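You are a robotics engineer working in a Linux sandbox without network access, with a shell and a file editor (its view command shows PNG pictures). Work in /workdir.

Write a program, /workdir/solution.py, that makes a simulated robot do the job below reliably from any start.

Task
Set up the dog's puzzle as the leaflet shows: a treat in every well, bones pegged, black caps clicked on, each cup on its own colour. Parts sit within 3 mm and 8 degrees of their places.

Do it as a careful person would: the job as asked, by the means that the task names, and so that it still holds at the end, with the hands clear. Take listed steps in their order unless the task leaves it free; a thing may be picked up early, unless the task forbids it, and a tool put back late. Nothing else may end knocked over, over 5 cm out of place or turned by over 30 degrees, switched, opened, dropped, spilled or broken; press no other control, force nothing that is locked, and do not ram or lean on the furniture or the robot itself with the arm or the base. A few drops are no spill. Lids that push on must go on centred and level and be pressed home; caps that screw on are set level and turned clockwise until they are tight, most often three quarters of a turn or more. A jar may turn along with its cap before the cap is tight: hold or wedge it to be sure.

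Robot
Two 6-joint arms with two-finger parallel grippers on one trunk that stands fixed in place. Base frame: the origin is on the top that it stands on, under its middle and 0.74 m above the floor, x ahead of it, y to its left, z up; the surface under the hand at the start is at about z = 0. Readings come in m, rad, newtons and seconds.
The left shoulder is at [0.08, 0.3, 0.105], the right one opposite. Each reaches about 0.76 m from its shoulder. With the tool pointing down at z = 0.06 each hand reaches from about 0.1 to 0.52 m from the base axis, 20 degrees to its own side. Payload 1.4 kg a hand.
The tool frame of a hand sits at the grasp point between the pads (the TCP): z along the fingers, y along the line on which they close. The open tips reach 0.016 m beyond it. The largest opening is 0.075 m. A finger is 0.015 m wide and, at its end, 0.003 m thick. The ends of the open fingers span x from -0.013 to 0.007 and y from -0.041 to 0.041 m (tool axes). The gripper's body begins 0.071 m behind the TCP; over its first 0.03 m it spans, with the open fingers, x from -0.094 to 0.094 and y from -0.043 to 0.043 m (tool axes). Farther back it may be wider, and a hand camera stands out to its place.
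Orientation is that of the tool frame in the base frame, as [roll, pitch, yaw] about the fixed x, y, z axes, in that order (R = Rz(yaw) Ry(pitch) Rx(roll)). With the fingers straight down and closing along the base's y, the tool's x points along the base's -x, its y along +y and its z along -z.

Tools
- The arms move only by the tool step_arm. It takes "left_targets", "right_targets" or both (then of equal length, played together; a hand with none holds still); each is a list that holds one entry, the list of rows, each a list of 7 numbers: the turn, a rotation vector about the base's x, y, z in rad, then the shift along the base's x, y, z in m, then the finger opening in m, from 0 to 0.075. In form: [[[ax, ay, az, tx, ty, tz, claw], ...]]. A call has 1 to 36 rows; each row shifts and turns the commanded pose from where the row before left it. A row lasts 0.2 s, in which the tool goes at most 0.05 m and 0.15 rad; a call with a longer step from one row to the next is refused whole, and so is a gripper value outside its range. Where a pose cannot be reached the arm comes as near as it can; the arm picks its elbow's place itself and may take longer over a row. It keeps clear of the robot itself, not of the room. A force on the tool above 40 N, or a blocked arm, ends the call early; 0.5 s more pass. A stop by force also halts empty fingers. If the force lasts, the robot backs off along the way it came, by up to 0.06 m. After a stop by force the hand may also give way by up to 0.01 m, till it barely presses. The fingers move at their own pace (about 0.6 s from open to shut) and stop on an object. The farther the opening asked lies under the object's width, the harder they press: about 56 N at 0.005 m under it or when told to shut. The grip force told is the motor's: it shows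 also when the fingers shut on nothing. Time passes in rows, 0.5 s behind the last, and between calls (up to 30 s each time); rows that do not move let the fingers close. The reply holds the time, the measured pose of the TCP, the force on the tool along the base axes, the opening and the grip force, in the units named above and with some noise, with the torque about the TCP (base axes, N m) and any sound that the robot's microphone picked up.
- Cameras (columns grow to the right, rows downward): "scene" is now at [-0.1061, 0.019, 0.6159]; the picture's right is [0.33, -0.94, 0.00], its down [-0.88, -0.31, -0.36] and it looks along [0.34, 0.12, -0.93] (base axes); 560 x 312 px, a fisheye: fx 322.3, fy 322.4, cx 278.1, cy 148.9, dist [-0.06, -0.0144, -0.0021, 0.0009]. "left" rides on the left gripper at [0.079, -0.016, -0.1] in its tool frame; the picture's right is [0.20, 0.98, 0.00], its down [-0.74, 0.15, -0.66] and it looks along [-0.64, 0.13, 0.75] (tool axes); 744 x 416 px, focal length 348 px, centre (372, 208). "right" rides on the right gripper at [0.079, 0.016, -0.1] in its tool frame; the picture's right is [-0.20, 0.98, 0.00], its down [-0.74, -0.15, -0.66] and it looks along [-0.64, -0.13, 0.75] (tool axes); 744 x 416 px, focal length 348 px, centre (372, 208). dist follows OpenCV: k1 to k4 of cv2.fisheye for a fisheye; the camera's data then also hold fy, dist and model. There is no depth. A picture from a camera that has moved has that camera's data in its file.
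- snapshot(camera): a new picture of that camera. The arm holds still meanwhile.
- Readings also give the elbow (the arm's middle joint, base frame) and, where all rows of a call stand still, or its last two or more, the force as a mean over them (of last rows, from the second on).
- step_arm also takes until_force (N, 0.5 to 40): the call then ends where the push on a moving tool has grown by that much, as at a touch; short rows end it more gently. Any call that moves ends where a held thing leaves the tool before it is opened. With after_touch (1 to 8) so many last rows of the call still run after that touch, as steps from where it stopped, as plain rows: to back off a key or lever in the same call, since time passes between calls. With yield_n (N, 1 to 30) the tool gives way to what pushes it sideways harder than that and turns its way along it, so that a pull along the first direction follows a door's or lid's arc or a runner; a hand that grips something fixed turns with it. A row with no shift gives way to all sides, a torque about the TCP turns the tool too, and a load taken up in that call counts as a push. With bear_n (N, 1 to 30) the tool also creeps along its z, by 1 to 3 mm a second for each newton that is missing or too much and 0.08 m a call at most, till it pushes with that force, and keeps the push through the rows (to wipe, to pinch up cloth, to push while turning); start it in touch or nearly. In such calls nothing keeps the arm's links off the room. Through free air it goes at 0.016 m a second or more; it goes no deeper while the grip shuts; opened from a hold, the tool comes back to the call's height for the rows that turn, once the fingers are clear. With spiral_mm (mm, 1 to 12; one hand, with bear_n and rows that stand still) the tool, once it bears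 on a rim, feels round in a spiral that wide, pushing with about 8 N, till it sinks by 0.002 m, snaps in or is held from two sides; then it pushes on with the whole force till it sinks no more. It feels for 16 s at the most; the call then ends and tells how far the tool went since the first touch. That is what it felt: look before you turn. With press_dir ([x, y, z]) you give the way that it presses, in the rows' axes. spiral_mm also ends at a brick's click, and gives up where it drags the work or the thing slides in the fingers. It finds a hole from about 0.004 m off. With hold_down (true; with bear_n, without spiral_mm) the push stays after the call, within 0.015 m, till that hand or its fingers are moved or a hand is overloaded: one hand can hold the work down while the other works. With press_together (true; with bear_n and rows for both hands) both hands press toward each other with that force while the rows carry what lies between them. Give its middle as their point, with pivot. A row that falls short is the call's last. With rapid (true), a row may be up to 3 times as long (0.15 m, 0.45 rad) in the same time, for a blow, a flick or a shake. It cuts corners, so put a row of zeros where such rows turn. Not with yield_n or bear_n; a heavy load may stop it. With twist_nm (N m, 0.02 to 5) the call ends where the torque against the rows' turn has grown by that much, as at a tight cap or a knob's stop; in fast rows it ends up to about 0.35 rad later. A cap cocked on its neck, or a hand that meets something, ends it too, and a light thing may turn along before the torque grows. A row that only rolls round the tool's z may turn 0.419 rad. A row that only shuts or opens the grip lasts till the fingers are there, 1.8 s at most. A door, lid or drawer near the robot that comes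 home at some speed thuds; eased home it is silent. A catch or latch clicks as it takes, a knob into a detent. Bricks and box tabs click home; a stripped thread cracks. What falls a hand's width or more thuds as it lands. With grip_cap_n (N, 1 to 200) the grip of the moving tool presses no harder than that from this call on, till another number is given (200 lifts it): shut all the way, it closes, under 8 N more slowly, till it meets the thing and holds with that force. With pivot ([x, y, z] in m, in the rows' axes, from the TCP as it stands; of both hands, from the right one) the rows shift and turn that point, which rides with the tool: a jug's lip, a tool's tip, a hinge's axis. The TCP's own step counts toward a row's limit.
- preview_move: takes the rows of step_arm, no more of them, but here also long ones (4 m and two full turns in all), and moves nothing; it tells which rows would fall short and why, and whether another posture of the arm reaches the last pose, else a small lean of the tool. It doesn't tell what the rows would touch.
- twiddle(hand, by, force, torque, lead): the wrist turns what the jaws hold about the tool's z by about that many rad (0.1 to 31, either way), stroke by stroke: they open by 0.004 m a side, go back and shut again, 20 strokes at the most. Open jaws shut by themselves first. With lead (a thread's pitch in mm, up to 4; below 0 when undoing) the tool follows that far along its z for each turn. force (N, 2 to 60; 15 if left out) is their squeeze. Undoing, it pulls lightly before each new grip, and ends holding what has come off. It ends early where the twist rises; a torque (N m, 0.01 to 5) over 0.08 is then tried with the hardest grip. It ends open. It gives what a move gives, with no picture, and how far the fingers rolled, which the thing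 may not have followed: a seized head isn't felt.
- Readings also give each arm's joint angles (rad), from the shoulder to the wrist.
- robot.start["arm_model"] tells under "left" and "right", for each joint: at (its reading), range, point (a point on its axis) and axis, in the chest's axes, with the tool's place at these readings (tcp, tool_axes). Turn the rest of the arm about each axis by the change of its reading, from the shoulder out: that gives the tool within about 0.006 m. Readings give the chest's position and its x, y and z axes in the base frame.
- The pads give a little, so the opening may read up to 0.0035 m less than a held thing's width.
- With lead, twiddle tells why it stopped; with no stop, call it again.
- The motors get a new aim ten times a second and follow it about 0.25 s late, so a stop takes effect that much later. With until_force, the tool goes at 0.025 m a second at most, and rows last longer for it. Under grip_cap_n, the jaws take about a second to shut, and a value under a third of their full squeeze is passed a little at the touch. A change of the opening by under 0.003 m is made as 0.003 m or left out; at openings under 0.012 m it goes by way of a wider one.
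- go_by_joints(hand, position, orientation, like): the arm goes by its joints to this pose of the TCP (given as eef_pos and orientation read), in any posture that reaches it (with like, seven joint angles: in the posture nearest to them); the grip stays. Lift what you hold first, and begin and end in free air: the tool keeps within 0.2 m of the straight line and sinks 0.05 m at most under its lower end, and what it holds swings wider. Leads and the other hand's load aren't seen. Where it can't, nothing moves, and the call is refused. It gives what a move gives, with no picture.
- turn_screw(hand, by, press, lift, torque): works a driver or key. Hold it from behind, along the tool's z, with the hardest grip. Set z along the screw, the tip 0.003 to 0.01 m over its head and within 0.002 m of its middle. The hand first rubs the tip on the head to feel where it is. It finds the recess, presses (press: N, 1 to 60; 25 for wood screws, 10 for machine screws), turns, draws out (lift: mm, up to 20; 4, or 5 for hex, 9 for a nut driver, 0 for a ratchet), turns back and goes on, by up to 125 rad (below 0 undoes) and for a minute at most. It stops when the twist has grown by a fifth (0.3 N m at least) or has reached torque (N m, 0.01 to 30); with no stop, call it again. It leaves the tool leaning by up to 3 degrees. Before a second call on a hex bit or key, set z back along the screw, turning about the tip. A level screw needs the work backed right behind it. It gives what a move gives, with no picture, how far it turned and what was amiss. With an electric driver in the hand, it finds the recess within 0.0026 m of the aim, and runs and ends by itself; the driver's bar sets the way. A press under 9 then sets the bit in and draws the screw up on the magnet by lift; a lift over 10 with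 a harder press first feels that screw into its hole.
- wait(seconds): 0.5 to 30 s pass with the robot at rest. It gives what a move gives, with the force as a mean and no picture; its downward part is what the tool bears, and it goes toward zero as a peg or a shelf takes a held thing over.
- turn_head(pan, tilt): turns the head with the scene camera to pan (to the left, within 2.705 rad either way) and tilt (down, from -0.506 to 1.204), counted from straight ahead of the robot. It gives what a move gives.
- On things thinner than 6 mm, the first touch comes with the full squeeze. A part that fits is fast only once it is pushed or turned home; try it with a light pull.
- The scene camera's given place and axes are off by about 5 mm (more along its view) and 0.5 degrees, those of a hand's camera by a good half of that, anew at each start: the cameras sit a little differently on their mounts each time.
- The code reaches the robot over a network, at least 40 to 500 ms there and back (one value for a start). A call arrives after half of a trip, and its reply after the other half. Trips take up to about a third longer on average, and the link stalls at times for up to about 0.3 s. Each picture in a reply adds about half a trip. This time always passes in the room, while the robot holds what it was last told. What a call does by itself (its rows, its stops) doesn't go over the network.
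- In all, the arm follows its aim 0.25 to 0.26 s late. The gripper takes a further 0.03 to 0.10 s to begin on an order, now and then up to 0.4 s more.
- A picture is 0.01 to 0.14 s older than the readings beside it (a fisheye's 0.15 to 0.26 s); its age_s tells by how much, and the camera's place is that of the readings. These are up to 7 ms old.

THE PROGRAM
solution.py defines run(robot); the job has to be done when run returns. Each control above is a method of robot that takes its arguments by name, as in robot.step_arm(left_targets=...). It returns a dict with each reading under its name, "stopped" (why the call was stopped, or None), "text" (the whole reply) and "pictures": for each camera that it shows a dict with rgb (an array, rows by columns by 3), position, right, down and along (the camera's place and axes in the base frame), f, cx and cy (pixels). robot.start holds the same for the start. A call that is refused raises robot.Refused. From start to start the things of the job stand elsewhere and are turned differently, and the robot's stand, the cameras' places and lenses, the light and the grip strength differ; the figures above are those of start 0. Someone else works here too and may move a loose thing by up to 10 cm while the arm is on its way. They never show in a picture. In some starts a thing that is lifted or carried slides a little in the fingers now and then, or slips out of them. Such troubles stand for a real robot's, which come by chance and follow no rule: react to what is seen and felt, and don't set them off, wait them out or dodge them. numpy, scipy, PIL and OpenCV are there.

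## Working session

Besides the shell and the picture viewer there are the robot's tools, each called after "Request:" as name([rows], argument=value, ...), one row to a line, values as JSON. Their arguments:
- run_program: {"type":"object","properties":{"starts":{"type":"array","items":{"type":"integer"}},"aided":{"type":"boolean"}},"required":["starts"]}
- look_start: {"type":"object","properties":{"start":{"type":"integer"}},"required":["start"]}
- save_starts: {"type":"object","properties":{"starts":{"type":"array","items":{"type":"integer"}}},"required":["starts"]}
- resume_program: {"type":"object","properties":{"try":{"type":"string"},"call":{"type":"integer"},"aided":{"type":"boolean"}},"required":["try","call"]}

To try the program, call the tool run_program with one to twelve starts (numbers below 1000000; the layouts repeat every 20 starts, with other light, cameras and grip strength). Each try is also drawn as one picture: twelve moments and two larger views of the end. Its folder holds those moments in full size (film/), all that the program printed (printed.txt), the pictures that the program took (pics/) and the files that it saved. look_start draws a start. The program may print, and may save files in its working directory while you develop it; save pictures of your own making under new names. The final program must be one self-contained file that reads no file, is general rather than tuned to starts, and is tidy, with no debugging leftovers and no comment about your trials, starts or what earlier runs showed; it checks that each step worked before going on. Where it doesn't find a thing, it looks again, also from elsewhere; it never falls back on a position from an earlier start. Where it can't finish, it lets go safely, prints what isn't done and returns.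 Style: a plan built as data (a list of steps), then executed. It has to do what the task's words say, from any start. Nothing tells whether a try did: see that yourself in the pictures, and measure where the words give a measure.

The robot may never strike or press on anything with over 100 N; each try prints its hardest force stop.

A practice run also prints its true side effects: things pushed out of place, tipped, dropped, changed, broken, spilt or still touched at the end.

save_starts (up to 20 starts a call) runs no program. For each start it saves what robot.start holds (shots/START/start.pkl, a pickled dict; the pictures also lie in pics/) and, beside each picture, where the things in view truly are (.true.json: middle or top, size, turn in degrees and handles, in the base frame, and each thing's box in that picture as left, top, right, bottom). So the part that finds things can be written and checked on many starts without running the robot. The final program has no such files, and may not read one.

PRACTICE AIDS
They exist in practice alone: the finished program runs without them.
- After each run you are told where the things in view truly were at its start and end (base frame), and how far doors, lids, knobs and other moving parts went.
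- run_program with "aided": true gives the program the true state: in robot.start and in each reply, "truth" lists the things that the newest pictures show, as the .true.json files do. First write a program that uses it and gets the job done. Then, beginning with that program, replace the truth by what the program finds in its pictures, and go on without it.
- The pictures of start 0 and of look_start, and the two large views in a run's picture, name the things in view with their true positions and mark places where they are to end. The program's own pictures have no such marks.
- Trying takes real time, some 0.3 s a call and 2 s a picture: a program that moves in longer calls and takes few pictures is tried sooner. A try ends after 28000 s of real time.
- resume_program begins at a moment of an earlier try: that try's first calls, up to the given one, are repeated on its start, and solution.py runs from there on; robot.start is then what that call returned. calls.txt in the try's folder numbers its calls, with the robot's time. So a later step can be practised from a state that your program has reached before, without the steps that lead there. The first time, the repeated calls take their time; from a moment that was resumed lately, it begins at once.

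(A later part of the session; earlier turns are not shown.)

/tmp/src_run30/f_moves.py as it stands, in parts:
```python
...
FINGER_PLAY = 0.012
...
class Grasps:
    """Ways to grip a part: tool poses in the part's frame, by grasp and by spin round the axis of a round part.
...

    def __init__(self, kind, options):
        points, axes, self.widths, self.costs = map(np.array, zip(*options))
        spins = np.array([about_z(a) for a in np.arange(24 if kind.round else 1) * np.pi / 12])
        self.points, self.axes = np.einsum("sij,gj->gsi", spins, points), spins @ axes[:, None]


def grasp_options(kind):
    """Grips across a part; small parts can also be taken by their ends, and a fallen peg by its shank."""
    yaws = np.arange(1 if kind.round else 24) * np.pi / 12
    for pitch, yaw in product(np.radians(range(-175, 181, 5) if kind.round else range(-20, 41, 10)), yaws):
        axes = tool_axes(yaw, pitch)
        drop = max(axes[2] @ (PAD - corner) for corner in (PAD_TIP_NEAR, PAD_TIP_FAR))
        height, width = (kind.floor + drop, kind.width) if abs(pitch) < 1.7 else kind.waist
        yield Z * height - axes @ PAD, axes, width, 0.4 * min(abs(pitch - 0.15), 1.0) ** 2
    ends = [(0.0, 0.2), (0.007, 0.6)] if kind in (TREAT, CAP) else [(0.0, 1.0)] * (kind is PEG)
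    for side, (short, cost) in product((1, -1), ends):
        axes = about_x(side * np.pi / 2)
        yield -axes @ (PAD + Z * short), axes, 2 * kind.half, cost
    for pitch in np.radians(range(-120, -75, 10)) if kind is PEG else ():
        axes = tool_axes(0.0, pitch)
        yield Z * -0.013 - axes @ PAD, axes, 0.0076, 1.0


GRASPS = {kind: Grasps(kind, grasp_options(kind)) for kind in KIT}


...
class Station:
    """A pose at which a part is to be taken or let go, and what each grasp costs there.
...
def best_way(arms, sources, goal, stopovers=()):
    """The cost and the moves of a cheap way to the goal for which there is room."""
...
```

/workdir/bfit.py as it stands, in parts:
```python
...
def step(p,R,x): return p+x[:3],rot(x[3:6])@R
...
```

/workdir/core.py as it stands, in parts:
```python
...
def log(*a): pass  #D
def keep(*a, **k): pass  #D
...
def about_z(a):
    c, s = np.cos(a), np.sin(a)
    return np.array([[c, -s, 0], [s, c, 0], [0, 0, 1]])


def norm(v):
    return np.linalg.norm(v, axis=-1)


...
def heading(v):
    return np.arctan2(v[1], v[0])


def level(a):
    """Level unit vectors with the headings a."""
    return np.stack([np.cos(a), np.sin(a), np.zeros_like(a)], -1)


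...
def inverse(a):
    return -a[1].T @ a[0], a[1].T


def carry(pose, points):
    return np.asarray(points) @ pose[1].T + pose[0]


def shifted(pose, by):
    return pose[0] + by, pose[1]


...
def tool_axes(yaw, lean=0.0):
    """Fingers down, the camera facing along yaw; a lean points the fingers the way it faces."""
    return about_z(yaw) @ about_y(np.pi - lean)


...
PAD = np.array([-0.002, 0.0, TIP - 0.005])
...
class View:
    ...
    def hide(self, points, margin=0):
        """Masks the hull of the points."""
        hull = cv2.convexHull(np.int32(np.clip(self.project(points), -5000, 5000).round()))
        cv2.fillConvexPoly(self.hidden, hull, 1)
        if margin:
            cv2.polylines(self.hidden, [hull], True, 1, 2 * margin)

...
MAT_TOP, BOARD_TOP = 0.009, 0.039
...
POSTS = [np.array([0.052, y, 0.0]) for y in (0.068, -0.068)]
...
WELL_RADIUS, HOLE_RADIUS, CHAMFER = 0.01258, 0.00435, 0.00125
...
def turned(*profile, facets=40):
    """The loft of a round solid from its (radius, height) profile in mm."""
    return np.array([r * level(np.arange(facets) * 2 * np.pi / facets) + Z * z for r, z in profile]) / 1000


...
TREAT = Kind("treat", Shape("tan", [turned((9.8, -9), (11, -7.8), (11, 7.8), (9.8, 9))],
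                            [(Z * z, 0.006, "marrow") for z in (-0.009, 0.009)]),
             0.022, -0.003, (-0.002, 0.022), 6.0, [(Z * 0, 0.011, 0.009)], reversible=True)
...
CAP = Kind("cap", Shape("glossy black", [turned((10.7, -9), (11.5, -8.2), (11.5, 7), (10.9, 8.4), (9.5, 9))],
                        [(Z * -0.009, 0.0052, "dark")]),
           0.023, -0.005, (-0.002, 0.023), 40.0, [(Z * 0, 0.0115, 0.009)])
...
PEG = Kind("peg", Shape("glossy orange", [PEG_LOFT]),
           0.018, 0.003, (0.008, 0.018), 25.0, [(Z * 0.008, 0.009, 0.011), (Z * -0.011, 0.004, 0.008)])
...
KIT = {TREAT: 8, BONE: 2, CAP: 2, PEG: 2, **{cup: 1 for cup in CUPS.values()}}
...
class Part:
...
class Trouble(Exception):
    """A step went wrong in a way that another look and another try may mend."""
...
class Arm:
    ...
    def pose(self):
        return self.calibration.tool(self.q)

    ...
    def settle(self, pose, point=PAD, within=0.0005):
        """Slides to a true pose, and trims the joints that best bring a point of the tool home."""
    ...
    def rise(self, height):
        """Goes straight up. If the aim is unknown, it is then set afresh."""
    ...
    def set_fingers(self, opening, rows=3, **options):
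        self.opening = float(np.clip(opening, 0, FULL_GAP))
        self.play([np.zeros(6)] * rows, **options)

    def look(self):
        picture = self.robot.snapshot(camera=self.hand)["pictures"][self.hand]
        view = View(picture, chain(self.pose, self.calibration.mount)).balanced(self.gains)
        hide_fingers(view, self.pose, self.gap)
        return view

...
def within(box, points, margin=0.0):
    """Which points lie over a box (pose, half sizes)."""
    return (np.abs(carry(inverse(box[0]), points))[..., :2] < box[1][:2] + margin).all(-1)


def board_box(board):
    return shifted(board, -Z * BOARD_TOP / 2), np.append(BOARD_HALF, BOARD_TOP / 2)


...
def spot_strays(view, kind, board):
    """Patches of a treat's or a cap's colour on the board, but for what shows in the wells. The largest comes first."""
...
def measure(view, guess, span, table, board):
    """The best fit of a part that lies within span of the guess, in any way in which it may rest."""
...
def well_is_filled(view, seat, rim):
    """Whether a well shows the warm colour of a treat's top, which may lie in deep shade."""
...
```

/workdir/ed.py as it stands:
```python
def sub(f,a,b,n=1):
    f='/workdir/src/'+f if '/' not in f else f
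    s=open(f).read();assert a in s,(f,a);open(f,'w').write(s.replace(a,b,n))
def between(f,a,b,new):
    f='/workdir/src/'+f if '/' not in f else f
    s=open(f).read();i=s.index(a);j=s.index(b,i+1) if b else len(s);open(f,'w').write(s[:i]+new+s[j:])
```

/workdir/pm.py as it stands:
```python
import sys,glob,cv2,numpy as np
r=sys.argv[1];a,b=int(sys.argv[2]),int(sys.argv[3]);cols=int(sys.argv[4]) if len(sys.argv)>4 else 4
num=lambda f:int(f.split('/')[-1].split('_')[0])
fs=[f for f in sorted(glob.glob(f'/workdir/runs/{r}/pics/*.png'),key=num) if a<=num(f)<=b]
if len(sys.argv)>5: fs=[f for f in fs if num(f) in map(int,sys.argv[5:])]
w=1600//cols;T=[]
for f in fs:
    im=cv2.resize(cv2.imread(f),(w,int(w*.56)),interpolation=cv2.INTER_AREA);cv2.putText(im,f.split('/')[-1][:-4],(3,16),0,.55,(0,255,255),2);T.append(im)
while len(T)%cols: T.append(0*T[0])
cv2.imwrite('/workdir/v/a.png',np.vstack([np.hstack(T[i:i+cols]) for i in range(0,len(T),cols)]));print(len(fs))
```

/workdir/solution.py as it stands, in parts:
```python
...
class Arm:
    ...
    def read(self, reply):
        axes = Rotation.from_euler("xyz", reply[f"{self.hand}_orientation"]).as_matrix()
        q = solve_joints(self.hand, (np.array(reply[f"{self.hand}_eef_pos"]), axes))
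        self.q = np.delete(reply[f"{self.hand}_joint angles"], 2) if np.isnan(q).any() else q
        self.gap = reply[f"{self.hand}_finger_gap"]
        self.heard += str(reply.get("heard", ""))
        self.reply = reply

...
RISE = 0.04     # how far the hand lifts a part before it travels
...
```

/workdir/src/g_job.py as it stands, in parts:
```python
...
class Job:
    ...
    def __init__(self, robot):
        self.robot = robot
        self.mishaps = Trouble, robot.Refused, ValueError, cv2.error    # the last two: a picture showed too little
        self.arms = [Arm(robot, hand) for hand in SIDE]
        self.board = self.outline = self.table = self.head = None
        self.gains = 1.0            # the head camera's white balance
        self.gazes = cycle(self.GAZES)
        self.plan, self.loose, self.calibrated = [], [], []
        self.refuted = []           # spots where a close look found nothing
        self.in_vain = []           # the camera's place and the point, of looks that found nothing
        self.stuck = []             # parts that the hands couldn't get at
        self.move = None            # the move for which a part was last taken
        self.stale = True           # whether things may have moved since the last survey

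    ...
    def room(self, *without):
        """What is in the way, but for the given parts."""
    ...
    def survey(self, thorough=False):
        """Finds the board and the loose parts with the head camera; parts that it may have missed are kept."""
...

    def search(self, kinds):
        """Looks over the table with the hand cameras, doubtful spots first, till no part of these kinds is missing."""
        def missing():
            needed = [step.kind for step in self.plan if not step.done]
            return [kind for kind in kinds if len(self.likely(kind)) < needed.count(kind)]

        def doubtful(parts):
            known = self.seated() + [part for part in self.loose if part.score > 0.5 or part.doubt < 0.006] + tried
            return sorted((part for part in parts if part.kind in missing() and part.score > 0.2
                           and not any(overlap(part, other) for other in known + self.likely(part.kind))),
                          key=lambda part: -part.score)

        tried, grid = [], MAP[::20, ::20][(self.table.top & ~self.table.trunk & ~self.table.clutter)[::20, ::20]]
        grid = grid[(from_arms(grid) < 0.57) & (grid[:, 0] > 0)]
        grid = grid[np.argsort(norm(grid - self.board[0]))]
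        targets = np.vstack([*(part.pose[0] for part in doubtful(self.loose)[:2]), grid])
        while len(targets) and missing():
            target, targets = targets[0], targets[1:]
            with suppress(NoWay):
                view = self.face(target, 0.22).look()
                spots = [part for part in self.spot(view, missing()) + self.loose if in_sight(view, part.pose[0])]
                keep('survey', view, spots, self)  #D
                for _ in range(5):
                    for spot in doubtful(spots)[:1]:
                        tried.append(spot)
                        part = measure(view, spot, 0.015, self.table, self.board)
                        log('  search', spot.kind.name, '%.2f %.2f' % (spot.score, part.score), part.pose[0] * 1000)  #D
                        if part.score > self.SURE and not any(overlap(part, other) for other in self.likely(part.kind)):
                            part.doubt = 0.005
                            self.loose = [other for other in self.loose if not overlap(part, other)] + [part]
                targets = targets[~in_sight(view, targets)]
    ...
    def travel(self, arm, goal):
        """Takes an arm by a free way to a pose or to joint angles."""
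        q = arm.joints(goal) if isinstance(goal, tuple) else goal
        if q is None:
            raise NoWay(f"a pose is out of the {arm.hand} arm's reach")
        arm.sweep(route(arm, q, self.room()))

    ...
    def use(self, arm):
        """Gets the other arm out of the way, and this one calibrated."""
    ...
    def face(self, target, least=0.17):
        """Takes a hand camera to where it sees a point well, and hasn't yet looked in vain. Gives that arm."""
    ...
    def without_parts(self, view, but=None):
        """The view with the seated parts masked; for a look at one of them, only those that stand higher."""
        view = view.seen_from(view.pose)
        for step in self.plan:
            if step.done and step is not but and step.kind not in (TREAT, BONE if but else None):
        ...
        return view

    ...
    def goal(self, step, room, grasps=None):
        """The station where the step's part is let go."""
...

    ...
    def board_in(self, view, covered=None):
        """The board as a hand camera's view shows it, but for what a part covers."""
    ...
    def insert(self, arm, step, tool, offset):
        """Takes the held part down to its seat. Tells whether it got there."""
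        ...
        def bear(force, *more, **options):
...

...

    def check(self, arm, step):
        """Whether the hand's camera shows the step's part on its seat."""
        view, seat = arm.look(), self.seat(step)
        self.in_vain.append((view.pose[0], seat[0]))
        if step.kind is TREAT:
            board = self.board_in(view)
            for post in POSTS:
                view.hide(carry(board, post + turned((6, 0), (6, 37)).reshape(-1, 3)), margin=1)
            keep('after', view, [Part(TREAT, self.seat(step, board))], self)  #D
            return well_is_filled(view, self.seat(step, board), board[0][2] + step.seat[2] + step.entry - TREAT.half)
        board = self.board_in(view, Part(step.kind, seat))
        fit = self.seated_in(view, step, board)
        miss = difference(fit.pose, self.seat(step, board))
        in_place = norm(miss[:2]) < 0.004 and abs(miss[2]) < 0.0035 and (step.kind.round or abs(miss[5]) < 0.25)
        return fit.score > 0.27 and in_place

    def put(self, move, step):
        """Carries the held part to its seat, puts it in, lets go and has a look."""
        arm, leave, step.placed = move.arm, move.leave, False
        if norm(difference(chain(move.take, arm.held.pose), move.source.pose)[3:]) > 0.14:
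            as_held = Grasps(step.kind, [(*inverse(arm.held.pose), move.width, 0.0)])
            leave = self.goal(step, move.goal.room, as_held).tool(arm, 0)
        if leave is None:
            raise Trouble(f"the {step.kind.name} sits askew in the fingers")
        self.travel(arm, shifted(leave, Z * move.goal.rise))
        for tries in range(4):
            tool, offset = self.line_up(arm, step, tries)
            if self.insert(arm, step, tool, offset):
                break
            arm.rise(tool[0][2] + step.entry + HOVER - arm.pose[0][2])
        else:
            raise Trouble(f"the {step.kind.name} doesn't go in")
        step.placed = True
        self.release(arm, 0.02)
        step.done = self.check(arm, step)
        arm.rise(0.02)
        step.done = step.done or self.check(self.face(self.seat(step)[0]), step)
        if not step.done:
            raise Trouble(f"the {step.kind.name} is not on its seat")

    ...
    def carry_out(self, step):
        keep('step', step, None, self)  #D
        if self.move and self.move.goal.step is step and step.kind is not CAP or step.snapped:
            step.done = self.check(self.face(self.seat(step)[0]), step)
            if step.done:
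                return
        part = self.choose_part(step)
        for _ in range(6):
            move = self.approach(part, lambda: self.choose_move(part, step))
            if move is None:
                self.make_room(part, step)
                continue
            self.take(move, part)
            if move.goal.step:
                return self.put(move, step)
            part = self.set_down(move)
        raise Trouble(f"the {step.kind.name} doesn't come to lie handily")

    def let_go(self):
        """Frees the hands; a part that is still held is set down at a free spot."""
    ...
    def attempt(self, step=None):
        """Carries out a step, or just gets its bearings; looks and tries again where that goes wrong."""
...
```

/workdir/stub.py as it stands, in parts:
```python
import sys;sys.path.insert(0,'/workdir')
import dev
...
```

```bash
cd /workdir; cat > /tmp/e5.py <<'E'
import sys;sys.path.insert(0,'/workdir')
from ed import *
sub('f_moves.py','''    for pitch in np.radians(range(-120, -75, 10)) if kind is PEG else ():''','''    for pitch in np.radians(range(-20, 21, 10)) if kind in (TREAT, CAP) else ():
        axes = tool_axes(0.0, pitch)
        yield Z * (0.008 + 0.006 * abs(pitch)) - axes @ PAD, axes, kind.width, 3.0
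    for pitch in np.radians(range(-120, -75, 10)) if kind is PEG else ():''')
sub('f_moves.py','''"""Grips across a part; small parts can also be taken by their ends, and a fallen peg by its shank."""''','''"""Grips across a part. Small parts can also be taken by their ends or their top, and a fallen peg by its shank."""''')
sub('f_moves.py','''    def __init__(self, kind, options):
        points, axes, self.widths, self.costs = map(np.array, zip(*options))
        spins = np.array([about_z(a) for a in np.arange(24 if kind.round else 1) * np.pi / 12])''','''    def __init__(self, options, round_part):
        points, axes, self.widths, self.costs = map(np.array, zip(*options))
        spins = np.array([about_z(a) for a in np.arange(24 if round_part else 1) * np.pi / 12])''')
sub('f_moves.py','''GRASPS = {kind: Grasps(kind, grasp_options(kind)) for kind in KIT}
''','''GRASPS = {kind: Grasps(grasp_options(kind), kind.round) for kind in KIT}
POKES = Grasps([(-axes @ (PAD + Z * 0.005), axes, -FINGER_PLAY, 0.0)     # with the tips of the shut fingers
                for lean in (-0.15, 0.0, 0.15, 0.3, 0.45) for axes in [tool_axes(0.0, lean)]], True)
''')
sub('g_job.py','Grasps(step.kind, [(*inverse(arm.held.pose), move.width, 0.0)])','Grasps([(*inverse(arm.held.pose), move.width, 0.0)], step.kind.round)')
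between('g_job.py','''    def check(self, arm, step):''','''        board = self.board_in(view, Part(step.kind, seat))''','''    def roll_upright(self, step, treat):
        """Rolls a treat that is wedged in its well's mouth upright, with the fingertips. Gives the arm that did it."""
        mouth, axis = step.seat + Z * (step.entry - TREAT.half), treat.pose[1][:, 2]
        back = level(heading(axis * -np.sign(axis[2])))
        above = Station(POKES, (carry(self.board, mouth) + Z * 0.025, np.eye(3)), self.room())
        for move in best_way(self.arms, [above], above)[1]:
            arm = move.arm
            self.use(arm)
            arm.opening = 0.03
            self.travel(arm, shifted(move.take, Z * 0.02))
            shift = carry(self.board_in(arm.look()), mouth) - carry(self.board, mouth)
            arm.set_fingers(0.002)
            arm.settle(shifted(move.take, shift - Z * 0.006), within=0.001)
            arm.bear(1.0, 6)
            arm.bear(2.0, 8, 0.009 * back)
            arm.rise(0.035)
            arm.set_fingers(0.04)
            return arm
        raise Trouble("no hand gets at the wedged treat")

    def check_well(self, arm, step):
        """Whether the step's well holds a treat. One that is wedged in its mouth is first helped in."""
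        for _ in range(3):
            view = arm.look()
            self.in_vain.append((view.pose[0], self.seat(step)[0]))
            board = self.board_in(view)
            for post in POSTS:
                view.hide(carry(board, post + turned((6, 0), (6, 37)).reshape(-1, 3)), margin=1)
            seat = self.seat(step, board)
            mouth = shifted(seat, Z * (step.entry - TREAT.half))
            keep('after', view, [Part(TREAT, seat)], self)  #D
            if not well_is_filled(view, seat, mouth[0][2]):
                return False
            treat = measure(view, Part(TREAT, mouth), 0.012, self.table, self.board)
            log('  wedged? %.2f' % treat.score, (treat.pose[0] - mouth[0]) * 1000, np.degrees(treat.tilt))  #D
            if treat.score < 0.5 or norm((treat.pose[0] - mouth[0])[:2]) > WELL_RADIUS:
                return True
            arm = self.roll_upright(step, treat)
        raise Trouble("the treat stays wedged in its well")

    def check(self, arm, step):
        """Whether the hand's camera shows the step's part on its seat."""
        if step.kind is TREAT:
            return self.check_well(arm, step)
        view, seat = arm.look(), self.seat(step)
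        self.in_vain.append((view.pose[0], seat[0]))
''')
sub('g_job.py','''        if self.move and self.move.goal.step is step and step.kind is not CAP or step.snapped:
            step.done = self.check(self.face(self.seat(step)[0]), step)
            if step.done:
                return
''','''        begun = self.move and self.move.goal.step is step
        self.treat_lost |= bool(begun) and step.kind is TREAT
        if step.snapped if step.kind is CAP else begun or step.kind is TREAT and self.treat_lost:
            step.done = self.check(self.face(self.seat(step)[0]), step)
            if step.done:
                return
''')
sub('g_job.py','''        self.stale = True           # whether''','''        self.treat_lost = False     # whether one may have dropped into any well
        self.stale = True           # whether''')
sub('g_job.py','''                keep('survey', view, spots, self)  #D
''','''                if self.move and norm(target - self.board[0]) < 0.3:
                    spots += self.strays(view, missing())
                keep('survey', view, spots, self)  #D
''')
sub('g_job.py','''    def search(self, kinds):''','''    def strays(self, view, kinds):
        """The small parts of these kinds that may have fallen on the board, as far as a hand camera's view shows it."""
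        try:
            board = self.board_in(view)
        except Trouble:
            return []
        return [part for kind in (TREAT, CAP) if kind in kinds
                for part in spot_strays(self.without_parts(view), kind, board)]

    def search(self, kinds):''')
sub('g_job.py','''        grid = grid[np.argsort(norm(grid - self.board[0]))]
''','''        grid[:, 2] = BOARD_TOP * within(board_box(self.board), grid)
        grid = grid[np.argsort(norm(grid - self.board[0]))]
''')
E
python3 /tmp/e5.py; ./build.sh; python3 -c "import core;print(core.POKES.points.shape, [len(g.widths) for g in core.GRASPS.values()])"; cat stub.py; cat harness.py; sed -n 75,84p runs/031_start358/calls.txt | cut -c1-150; grep -n "" runs/031_start347/calls.txt | sed -n 138,147p | cut -c1-150; ls runs/031_start358/state* runs/031_start347/state* runs/026_start210/state*
```

```text
(5, 24, 3) [81, 168, 81, 79, 72, 72, 72, 72]
import sys;sys.path.insert(0,'/workdir')
import dev
def run(robot): dev.run(robot,LIMIT=7200)
"""Development only: logs every call and reply."""
import time,pickle,zlib,numpy as np,cv2,traceback,sys
def pack(r):
    r=dict(r);r['pictures']={c:{**p,'rgb':cv2.imencode('.png',p['rgb'],[cv2.IMWRITE_PNG_COMPRESSION,1])[1]} for c,p in r.get('pictures',{}).items()};return r
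def unpack(r):
    r=dict(r);r['pictures']={c:{**p,'rgb':cv2.imdecode(p['rgb'],1)} for c,p in r.get('pictures',{}).items()};return r
class Spy:
    def __init__(s,robot):
        s.r=robot;s.start=robot.start;s.Refused=robot.Refused;s.f=open('log.pkl','wb');s.n=0;s.note('start',{},pack(robot.start));s.truth=robot.start.get('truth');s.all=list(s.truth or [])
    def note(s,*a): pickle.dump(a,s.f);s.f.flush()
    def __getattr__(s,name):
        def call(**k):
            t=time.time();r=getattr(s.r,name)(**k);s.n+=1;s.note(name,k,pack({**r,"wall":(t,time.time())}))
            if r.get('truth'): s.truth=r['truth'];s.all+=s.truth
            return r
        return call
def load(run):
    f=open(f'/workdir/runs/{run}/log.pkl','rb');out=[]
    while True:
        try: out.append(pickle.load(f))
        except EOFError: return out
75 269.5 s step_arm
76 269.6 s snapshot
77 275.2 s step_arm
78 276.6 s step_arm
79 285.3 s step_arm
80 286.1 s step_arm
81 287.2 s wait
82 287.3 s snapshot
83 298.7 s step_arm
84 304.0 s step_arm
138:138 526.9 s snapshot
139:139 531.8 s step_arm
140:140 533.2 s step_arm
141:141 541.7 s step_arm
142:142 543.2 s step_arm
143:143 544.3 s wait
144:144 544.4 s snapshot
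145:145 556.5 s step_arm
146:146 556.6 s snapshot
147:147 565.1 s step_arm
runs/026_start210/state_127.pkl
runs/026_start210/state_151.pkl
runs/026_start210/state_169.pkl
runs/026_start210/state_188.pkl
runs/026_start210/state_224.pkl
runs/026_start210/state_250.pkl
runs/026_start210/state_271.pkl
runs/026_start210/state_295.pkl
runs/026_start210/state_317.pkl
runs/026_start210/state_338.pkl
runs/026_start210/state_359.pkl
runs/026_start210/state_385.pkl
runs/026_start210/state_402.pkl
runs/026_start210/state_42.pkl
runs/026_start210/state_429.pkl
runs/026_start210/state_57.pkl
runs/026_start210/state_75.pkl
runs/026_start210/state_9.pkl
runs/026_start210/state_93.pkl
runs/031_start347/state_109.pkl
runs/031_start347/state_128.pkl
runs/031_start347/state_144.pkl
runs/031_start347/state_146.pkl
runs/031_start347/state_165.pkl
runs/031_start347/state_182.pkl
runs/031_start347/state_195.pkl
runs/031_start347/state_218.pkl
runs/031_start347/state_237.pkl
runs/031_start347/state_259.pkl
runs/031_start347/state_288.pkl
runs/031_start347/state_311.pkl
runs/031_start347/state_338.pkl
runs/031_start347/state_362.pkl
runs/031_start347/state_389.pkl
runs/031_start347/state_409.pkl
runs/031_start358/state_115.pkl
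runs/031_start358/state_139.pkl
runs/031_start358/state_156.pkl
runs/031_start358/state_172.pkl
runs/031_start358/state_196.pkl
runs/031_start358/state_218.pkl
runs/031_start358/state_232.pkl
runs/031_start358/state_255.pkl
runs/031_start358/state_291.pkl
runs/031_start358/state_354.pkl
runs/031_start358/state_66.pkl
runs/031_start358/state_82.pkl
runs/031_start358/state_85.pkl
runs/031_start358/state_99.pkl
```

```bash
cd /workdir; cat > /tmp/e6.py <<'E'
import sys;sys.path.insert(0,'/workdir')
from ed import *
sub('g_job.py','''        above = Station(POKES, (carry(self.board, mouth) + Z * 0.025, np.eye(3)), self.room())
        for move in best_way(self.arms, [above], above)[1]:''','''        station = Station(POKES, (carry(self.board, mouth) + Z * 0.003, np.eye(3)), self.room(treat))
        for move in best_way(self.arms, [station], station)[1]:''')
sub('g_job.py','''            self.travel(arm, shifted(move.take, Z * 0.02))
            shift''','''            self.travel(arm, shifted(move.take, Z * RISE))
            shift''')
sub('g_job.py','shift - Z * 0.006), within=0.001)','shift + Z * 0.016), within=0.001)')
E
python3 /tmp/e6.py; ./build.sh; ls runs/031_start3{57,42,44,53,46}/state* | sed 's/runs.031_start//; s/.state_/:/; s/.pkl//' | sort -t: -k1,1 -k2,2n | tr '\n' ' '
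cat > res.py <<'E'
import sys;sys.path.insert(0,'/workdir')
import dev,core,numpy as np
CASES=[('031_start358',82,1),('031_start347',144,2),('026_start210',224,8),('031_start357',163,8),('031_start342',281,12),('031_start344',282,10),('031_start353',258,10),('031_start346',306,10),('031_start358',255,8)]
def when(r,n): return float(open(f'/workdir/runs/{r}/calls.txt').read().split('\n')[n-1].split()[1])
def run(robot):
    r,n,upto=min(CASES,key=lambda c:abs(when(*c[:2])-robot.start['time']));print(r,n)
    def main(job):
        job.treat_lost=False;job.troubles=0;job.mishaps=(core.Trouble,robot.Refused)
        if r=='026_start210': job.plan[7].done=False
        for step in job.plan[:upto]:
            if not step.done and not job.attempt(step): break
        job.let_go();job.survey()
    core.MOST_TROUBLES=5
    dev.run(robot,resume=(r,n),main=main,LIMIT=700)
E
cp res.py solution.py
```

```text
342:9 342:43 342:56 342:78 342:112 342:127 342:144 342:161 342:179 342:194 342:218 342:240 342:254 342:276 342:281 344:26 344:65 344:82 344:87 344:99 344:122 344:139 344:151 344:169 344:192 344:211 344:231 344:246 344:263 344:282 344:294 344:302 346:51 346:68 346:84 346:99 346:111 346:128 346:143 346:175 346:204 346:243 346:259 346:284 346:306 346:316 353:9 353:40 353:55 353:72 353:87 353:103 353:121 353:157 353:179 353:211 353:232 353:237 353:244 353:258 357:9 357:45 357:64 357:82 357:100 357:116 357:136 357:151 357:163 357:297 
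```

Request:
resume_program(try="031_start358", call=82, aided=true)

```text
start 358: the program ran to its end; ended at 335 s after 17 calls; force stops 0; side effects: none; picture: runs/032_start358/film.png
truly, at the start (base frame, m): marrow treat middle [0.25, 0.336, 0.018], turned -34.0 degrees; marrow treat middle [0.022, 0.128, 0.009], turned -18.0 degrees; marrow treat middle [0.183, 0.264, 0.018], turned 108.0 degrees; marrow treat middle [0.515, 0.31, 0.011], turned 91.0 degrees; marrow treat middle [0.451, 0.293, 0.018], turned -105.0 degrees; marrow treat middle [0.311, 0.352, 0.018], turned -94.0 degrees; marrow treat middle [0.467, 0.362, 0.018], turned 15.0 degrees; green puzzle cup middle [0.458, 0.207, 0.03], turned 47.0 degrees; red puzzle cup middle [0.452, 0.423, 0.03], turned 64.0 degrees; yellow puzzle cup middle [0.327, 0.259, 0.03], turned 133.0 degrees; purple puzzle cup middle [0.353, 0.453, 0.03], turned 64.0 degrees; bone paddle middle [0.455, -0.18, 0.021], turned -90.0 degrees; lock peg middle [0.448, 0.038, 0.028], turned 164.0 degrees; bone paddle middle [0.37, -0.18, 0.021], turned -90.0 degrees; lock peg middle [0.296, -0.242, 0.028], turned -134.0 degrees; black post cap middle [0.068, -0.079, 0.009], turned -26.0 degrees
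truly, at the end (base frame, m): marrow treat middle [0.25, 0.336, 0.018], turned -34.0 degrees; marrow treat middle [0.267, 0.475, 0.011], turned 179.0 degrees; marrow treat middle [0.183, 0.264, 0.018], turned 108.0 degrees; marrow treat middle [0.515, 0.31, 0.011], turned 91.0 degrees; marrow treat middle [0.451, 0.293, 0.018], turned -105.0 degrees; marrow treat middle [0.311, 0.352, 0.018], turned -95.0 degrees; marrow treat middle [0.467, 0.362, 0.018], turned 15.0 degrees; green puzzle cup middle [0.458, 0.207, 0.03], turned 47.0 degrees; red puzzle cup middle [0.452, 0.423, 0.03], turned 64.0 degrees; yellow puzzle cup middle [0.327, 0.259, 0.03], turned 133.0 degrees; purple puzzle cup middle [0.353, 0.453, 0.03], turned 64.0 degrees; bone paddle middle [0.455, -0.18, 0.021], turned -90.0 degrees; lock peg middle [0.448, 0.038, 0.028], turned 164.0 degrees; bone paddle middle [0.37, -0.18, 0.021], turned -90.0 degrees; lock peg middle [0.296, -0.242, 0.028], turned -134.0 degrees; black post cap middle [0.068, -0.079, 0.009], turned -26.0 degrees
031_start358 82
calls 99 cpu 7 MB 182
```

```bash
cd /workdir; cat runs/032_start358/log.txt | cut -c1-200; python3 pm.py 032_start358 0 400 3
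```

```text
[82] == treat 1 cpu 0
[85]   board 0.65 116 [ 0.3 -0.7 -0.9] [ 0.1  0.2 -0.1]
[85]     truth-found [-0.7  0.6 13.3] tilt 63
[85]    well 64 [1.89, 1.96, 1.99, 2.11] 156
[85]    options 0.44 t89 z50 0.50 t91 z50 0.41 t90 z57 0.48 t89 z57 0.32 t0 z48 0.30 t90 z50 0.56 t89 z50 0.34 t90 z57 0.44 t91 z50 0.18 t6 z41 0.51 t36 z52 0.33 t11 z49 0.52 t36 z52 0.37 t20 z58 0.35
[85]   wedged? 0.95 [-1.2 -0.3 -0.8] 63.529497928218
[85]   way 0.17 after 3 [('r', 2, [358, -33])]
[87]   board 0.79 328 [-1.4 -0.4 -0.4] [-0.1  0.1  0.1]
[89]    settle [-0.  -0.   1.2] [-0.  -0.   0.1]
[90]    bear 1.0 {} [2.1 1.6 1.3] []
[91]    bear 2.0 {} [3.1 1.9 0.3] []
[93]    resync short 6.5 [ -6.9 -30.2 -21.7  -9.8 -12.4 -16.9   7.5  17.7  12.    9.8  10.3  11. ]
[95]   board 0.84 298 [-1.6 -0.2 -0.7] [-0.1  0.2  0.1]
[95]     truth-found [ 0.8 -0.1  2.7] tilt 90
[95]    well 64 [2.04, 2.17, 2.22, 2.27] 153
[95]    options 0.03 t90 z50 0.03 t90 z57 -0.03 t90 z50 -0.01 t90 z50 0.05 t89 z57 -0.05 t89 z50 -0.03 t0 z48 -0.01 t90 z50 -0.05 t89 z57 -0.15 t42 z52 -0.13 t20 z50 -0.10 t41 z59 -0.14 t31 z51 -0.14 
[95]   wedged? 0.05 [-14.6 -16.1  19.2] 89.74050938170215
[99]  board again 0.79 [ 0.1 -0.  -0. ] [-0. -0.  0.]
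[99] end cpu 7
5
```

View /workdir/v/a.png

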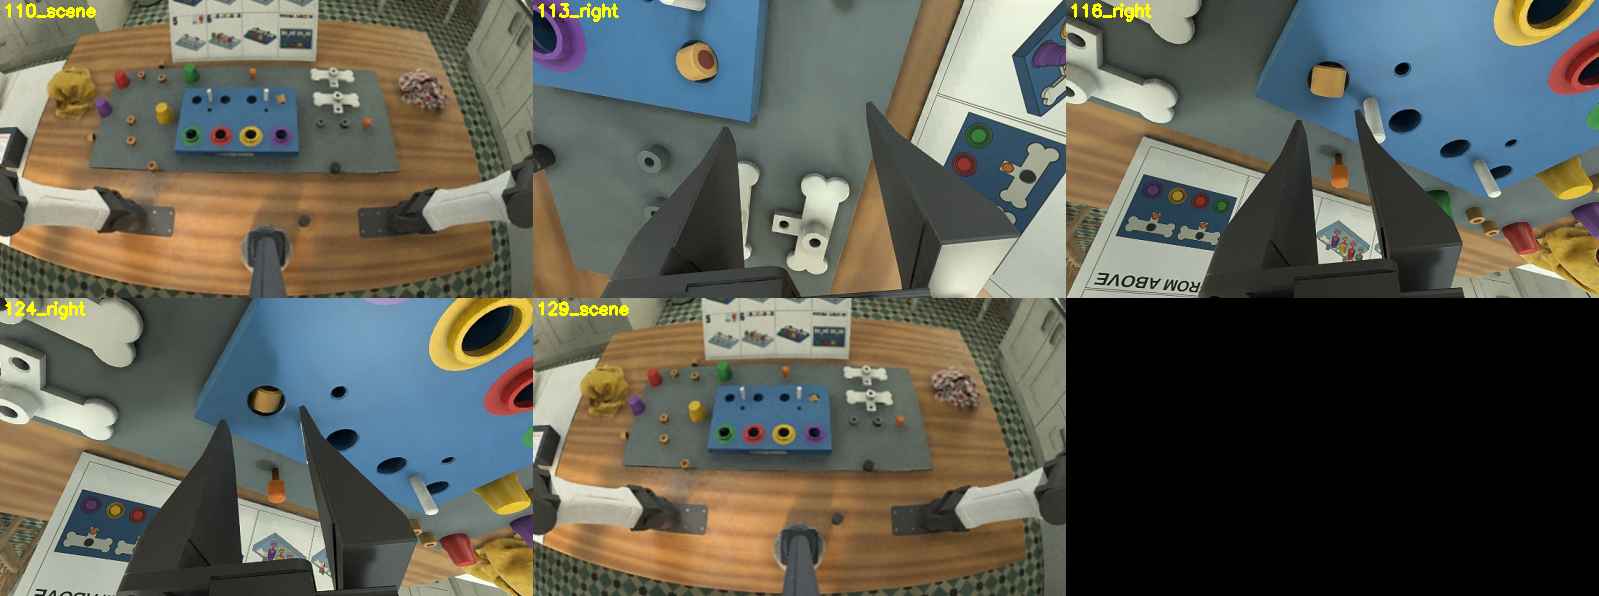

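```bash
cd /workdir; ls; wc -l src/*; cat build.sh; cat final.py; ls /tmp/*.py; ls -d tries/* 2>/dev/null | tail -20
```

```text
X.pkl
__pycache__
bd.py
bfit.py
build.sh
bund.py
cam.py
ck.py
core.py
cp.py
cp2.py
cr.py
cr2.py
crop.py
dev.py
dim2.py
dims.py
ds.py
ed.py
err.py
err2.py
ev.py
ev2.py
ev3.py
ffit.py
final.py
g1.py
harness.py
hb.py
hc.py
hs.py
hv.py
ins.py
jd.py
k0.py
k1.py
kin.py
kv.py
kv2.py
kv3.py
lay.py
lay2.py
lg.sh
lk.py
mont.py
nb.py
pics
pm.py
pr.py
pr2.py
pre.py
res.py
rm.py
rp.py
runs
selfm.py
shots
show.py
sl.py
solution.py
src
start0
stress.py
stub.py
surv.py
surv2.py
sv.py
sv2.py
t.py
t10.py
t11.py
t12.py
t13.py
t14.py
t15.py
t16.py
t17.py
t18.py
t19.py
t2.py
t20.py
t21.py
t22.py
t23.py
t24.py
t25.py
t26.py
t27.py
t28.py
t29.py
t3.py
t30.py
t31.py
t32.py
t33.py
t34.py
t35.py
t36.py
t37.py
t38.py
t39.py
t4.py
t40.py
t41.py
t42.py
t43.py
t44.py
t45.py
t46.py
t47.py
t48.py
t49.py
t5.py
t50.py
t51.py
t52.py
t53.py
t54.py
t55.py
t56.py
t57.py
t58.py
t6.py
t7.py
t8.py
t9.py
tab.py
tidy.py
tm.py
v
wells.py
wr.py
x_close.py
x_full.py
x_gather.py
x_probe.py
x_survey.py
   196 src/a_geometry.py
   369 src/b_vision.py
   146 src/bb_shapes.py
   242 src/c_arm.py
   499 src/d_survey.py
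    96 src/e_room.py
   274 src/f_moves.py
   751 src/g_job.py
  2573 total
#!/bin/bash
cd /workdir; cat $(LC_ALL=C ls src/*.py) > core.py
import ast,re,glob,subprocess,collections
subprocess.run('./build.sh')
parts=[open(f).read().strip('\n') for f in sorted(glob.glob('/workdir/src/*.py'))]
s='\n\n\n'.join(parts)+'\n'
s=''.join(l for l in s.splitlines(True) if not l.rstrip().endswith('#D'))
s=re.sub(r'\n{4,}','\n\n\n',s)
open('/workdir/tidy.py','w').write(s)
t=ast.parse(s)
words=collections.Counter(re.findall(r'[A-Za-z_][A-Za-z_0-9]*',re.sub(r'""".*?"""|#[^\n]*','',s,flags=re.S)))
names=set()
for n in ast.walk(t):
    if isinstance(n,(ast.FunctionDef,ast.ClassDef)): names.add(n.name)
    if isinstance(n,ast.Name) and isinstance(n.ctx,ast.Store): names.add(n.id)
    if isinstance(n,ast.Attribute) and isinstance(n.ctx,ast.Store): names.add(n.attr)
    if isinstance(n,ast.alias): names.add(n.asname or n.name)
print('once:',[n for n in names if words[n]<2])
for f in ast.walk(t):
    if isinstance(f,ast.FunctionDef):
        st={n.id for n in ast.walk(f) if isinstance(n,ast.Name) and isinstance(n.ctx,ast.Store)}|{a.arg for a in f.args.args}
        ld={n.id for n in ast.walk(f) if isinstance(n,ast.Name) and isinstance(n.ctx,ast.Load)}
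        if st-ld-{'_','self'}: print('unused in',f.name,st-ld-{'_','self'})
import core
print('colours',[c for c in core.COLOURS if s.count('"%s"'%c)<2])
L=s.splitlines();print(len(L),'lines; over 120:',sum(len(l)>120 for l in L),'over 130:',sum(len(l)>130 for l in L))
print([i for i,l in enumerate(L,1) if re.search(r'\b(log|keep)\(',l) and 'np.log' not in l])
/tmp/cmp.py
/tmp/core_before.py
/tmp/core_run27.py
/tmp/e.py
/tmp/e1.py
/tmp/e2.py
/tmp/e3.py
/tmp/e4.py
/tmp/e5.py
/tmp/e6.py
/tmp/tidy_run27.py
/tmp/tidy_run28.py
```

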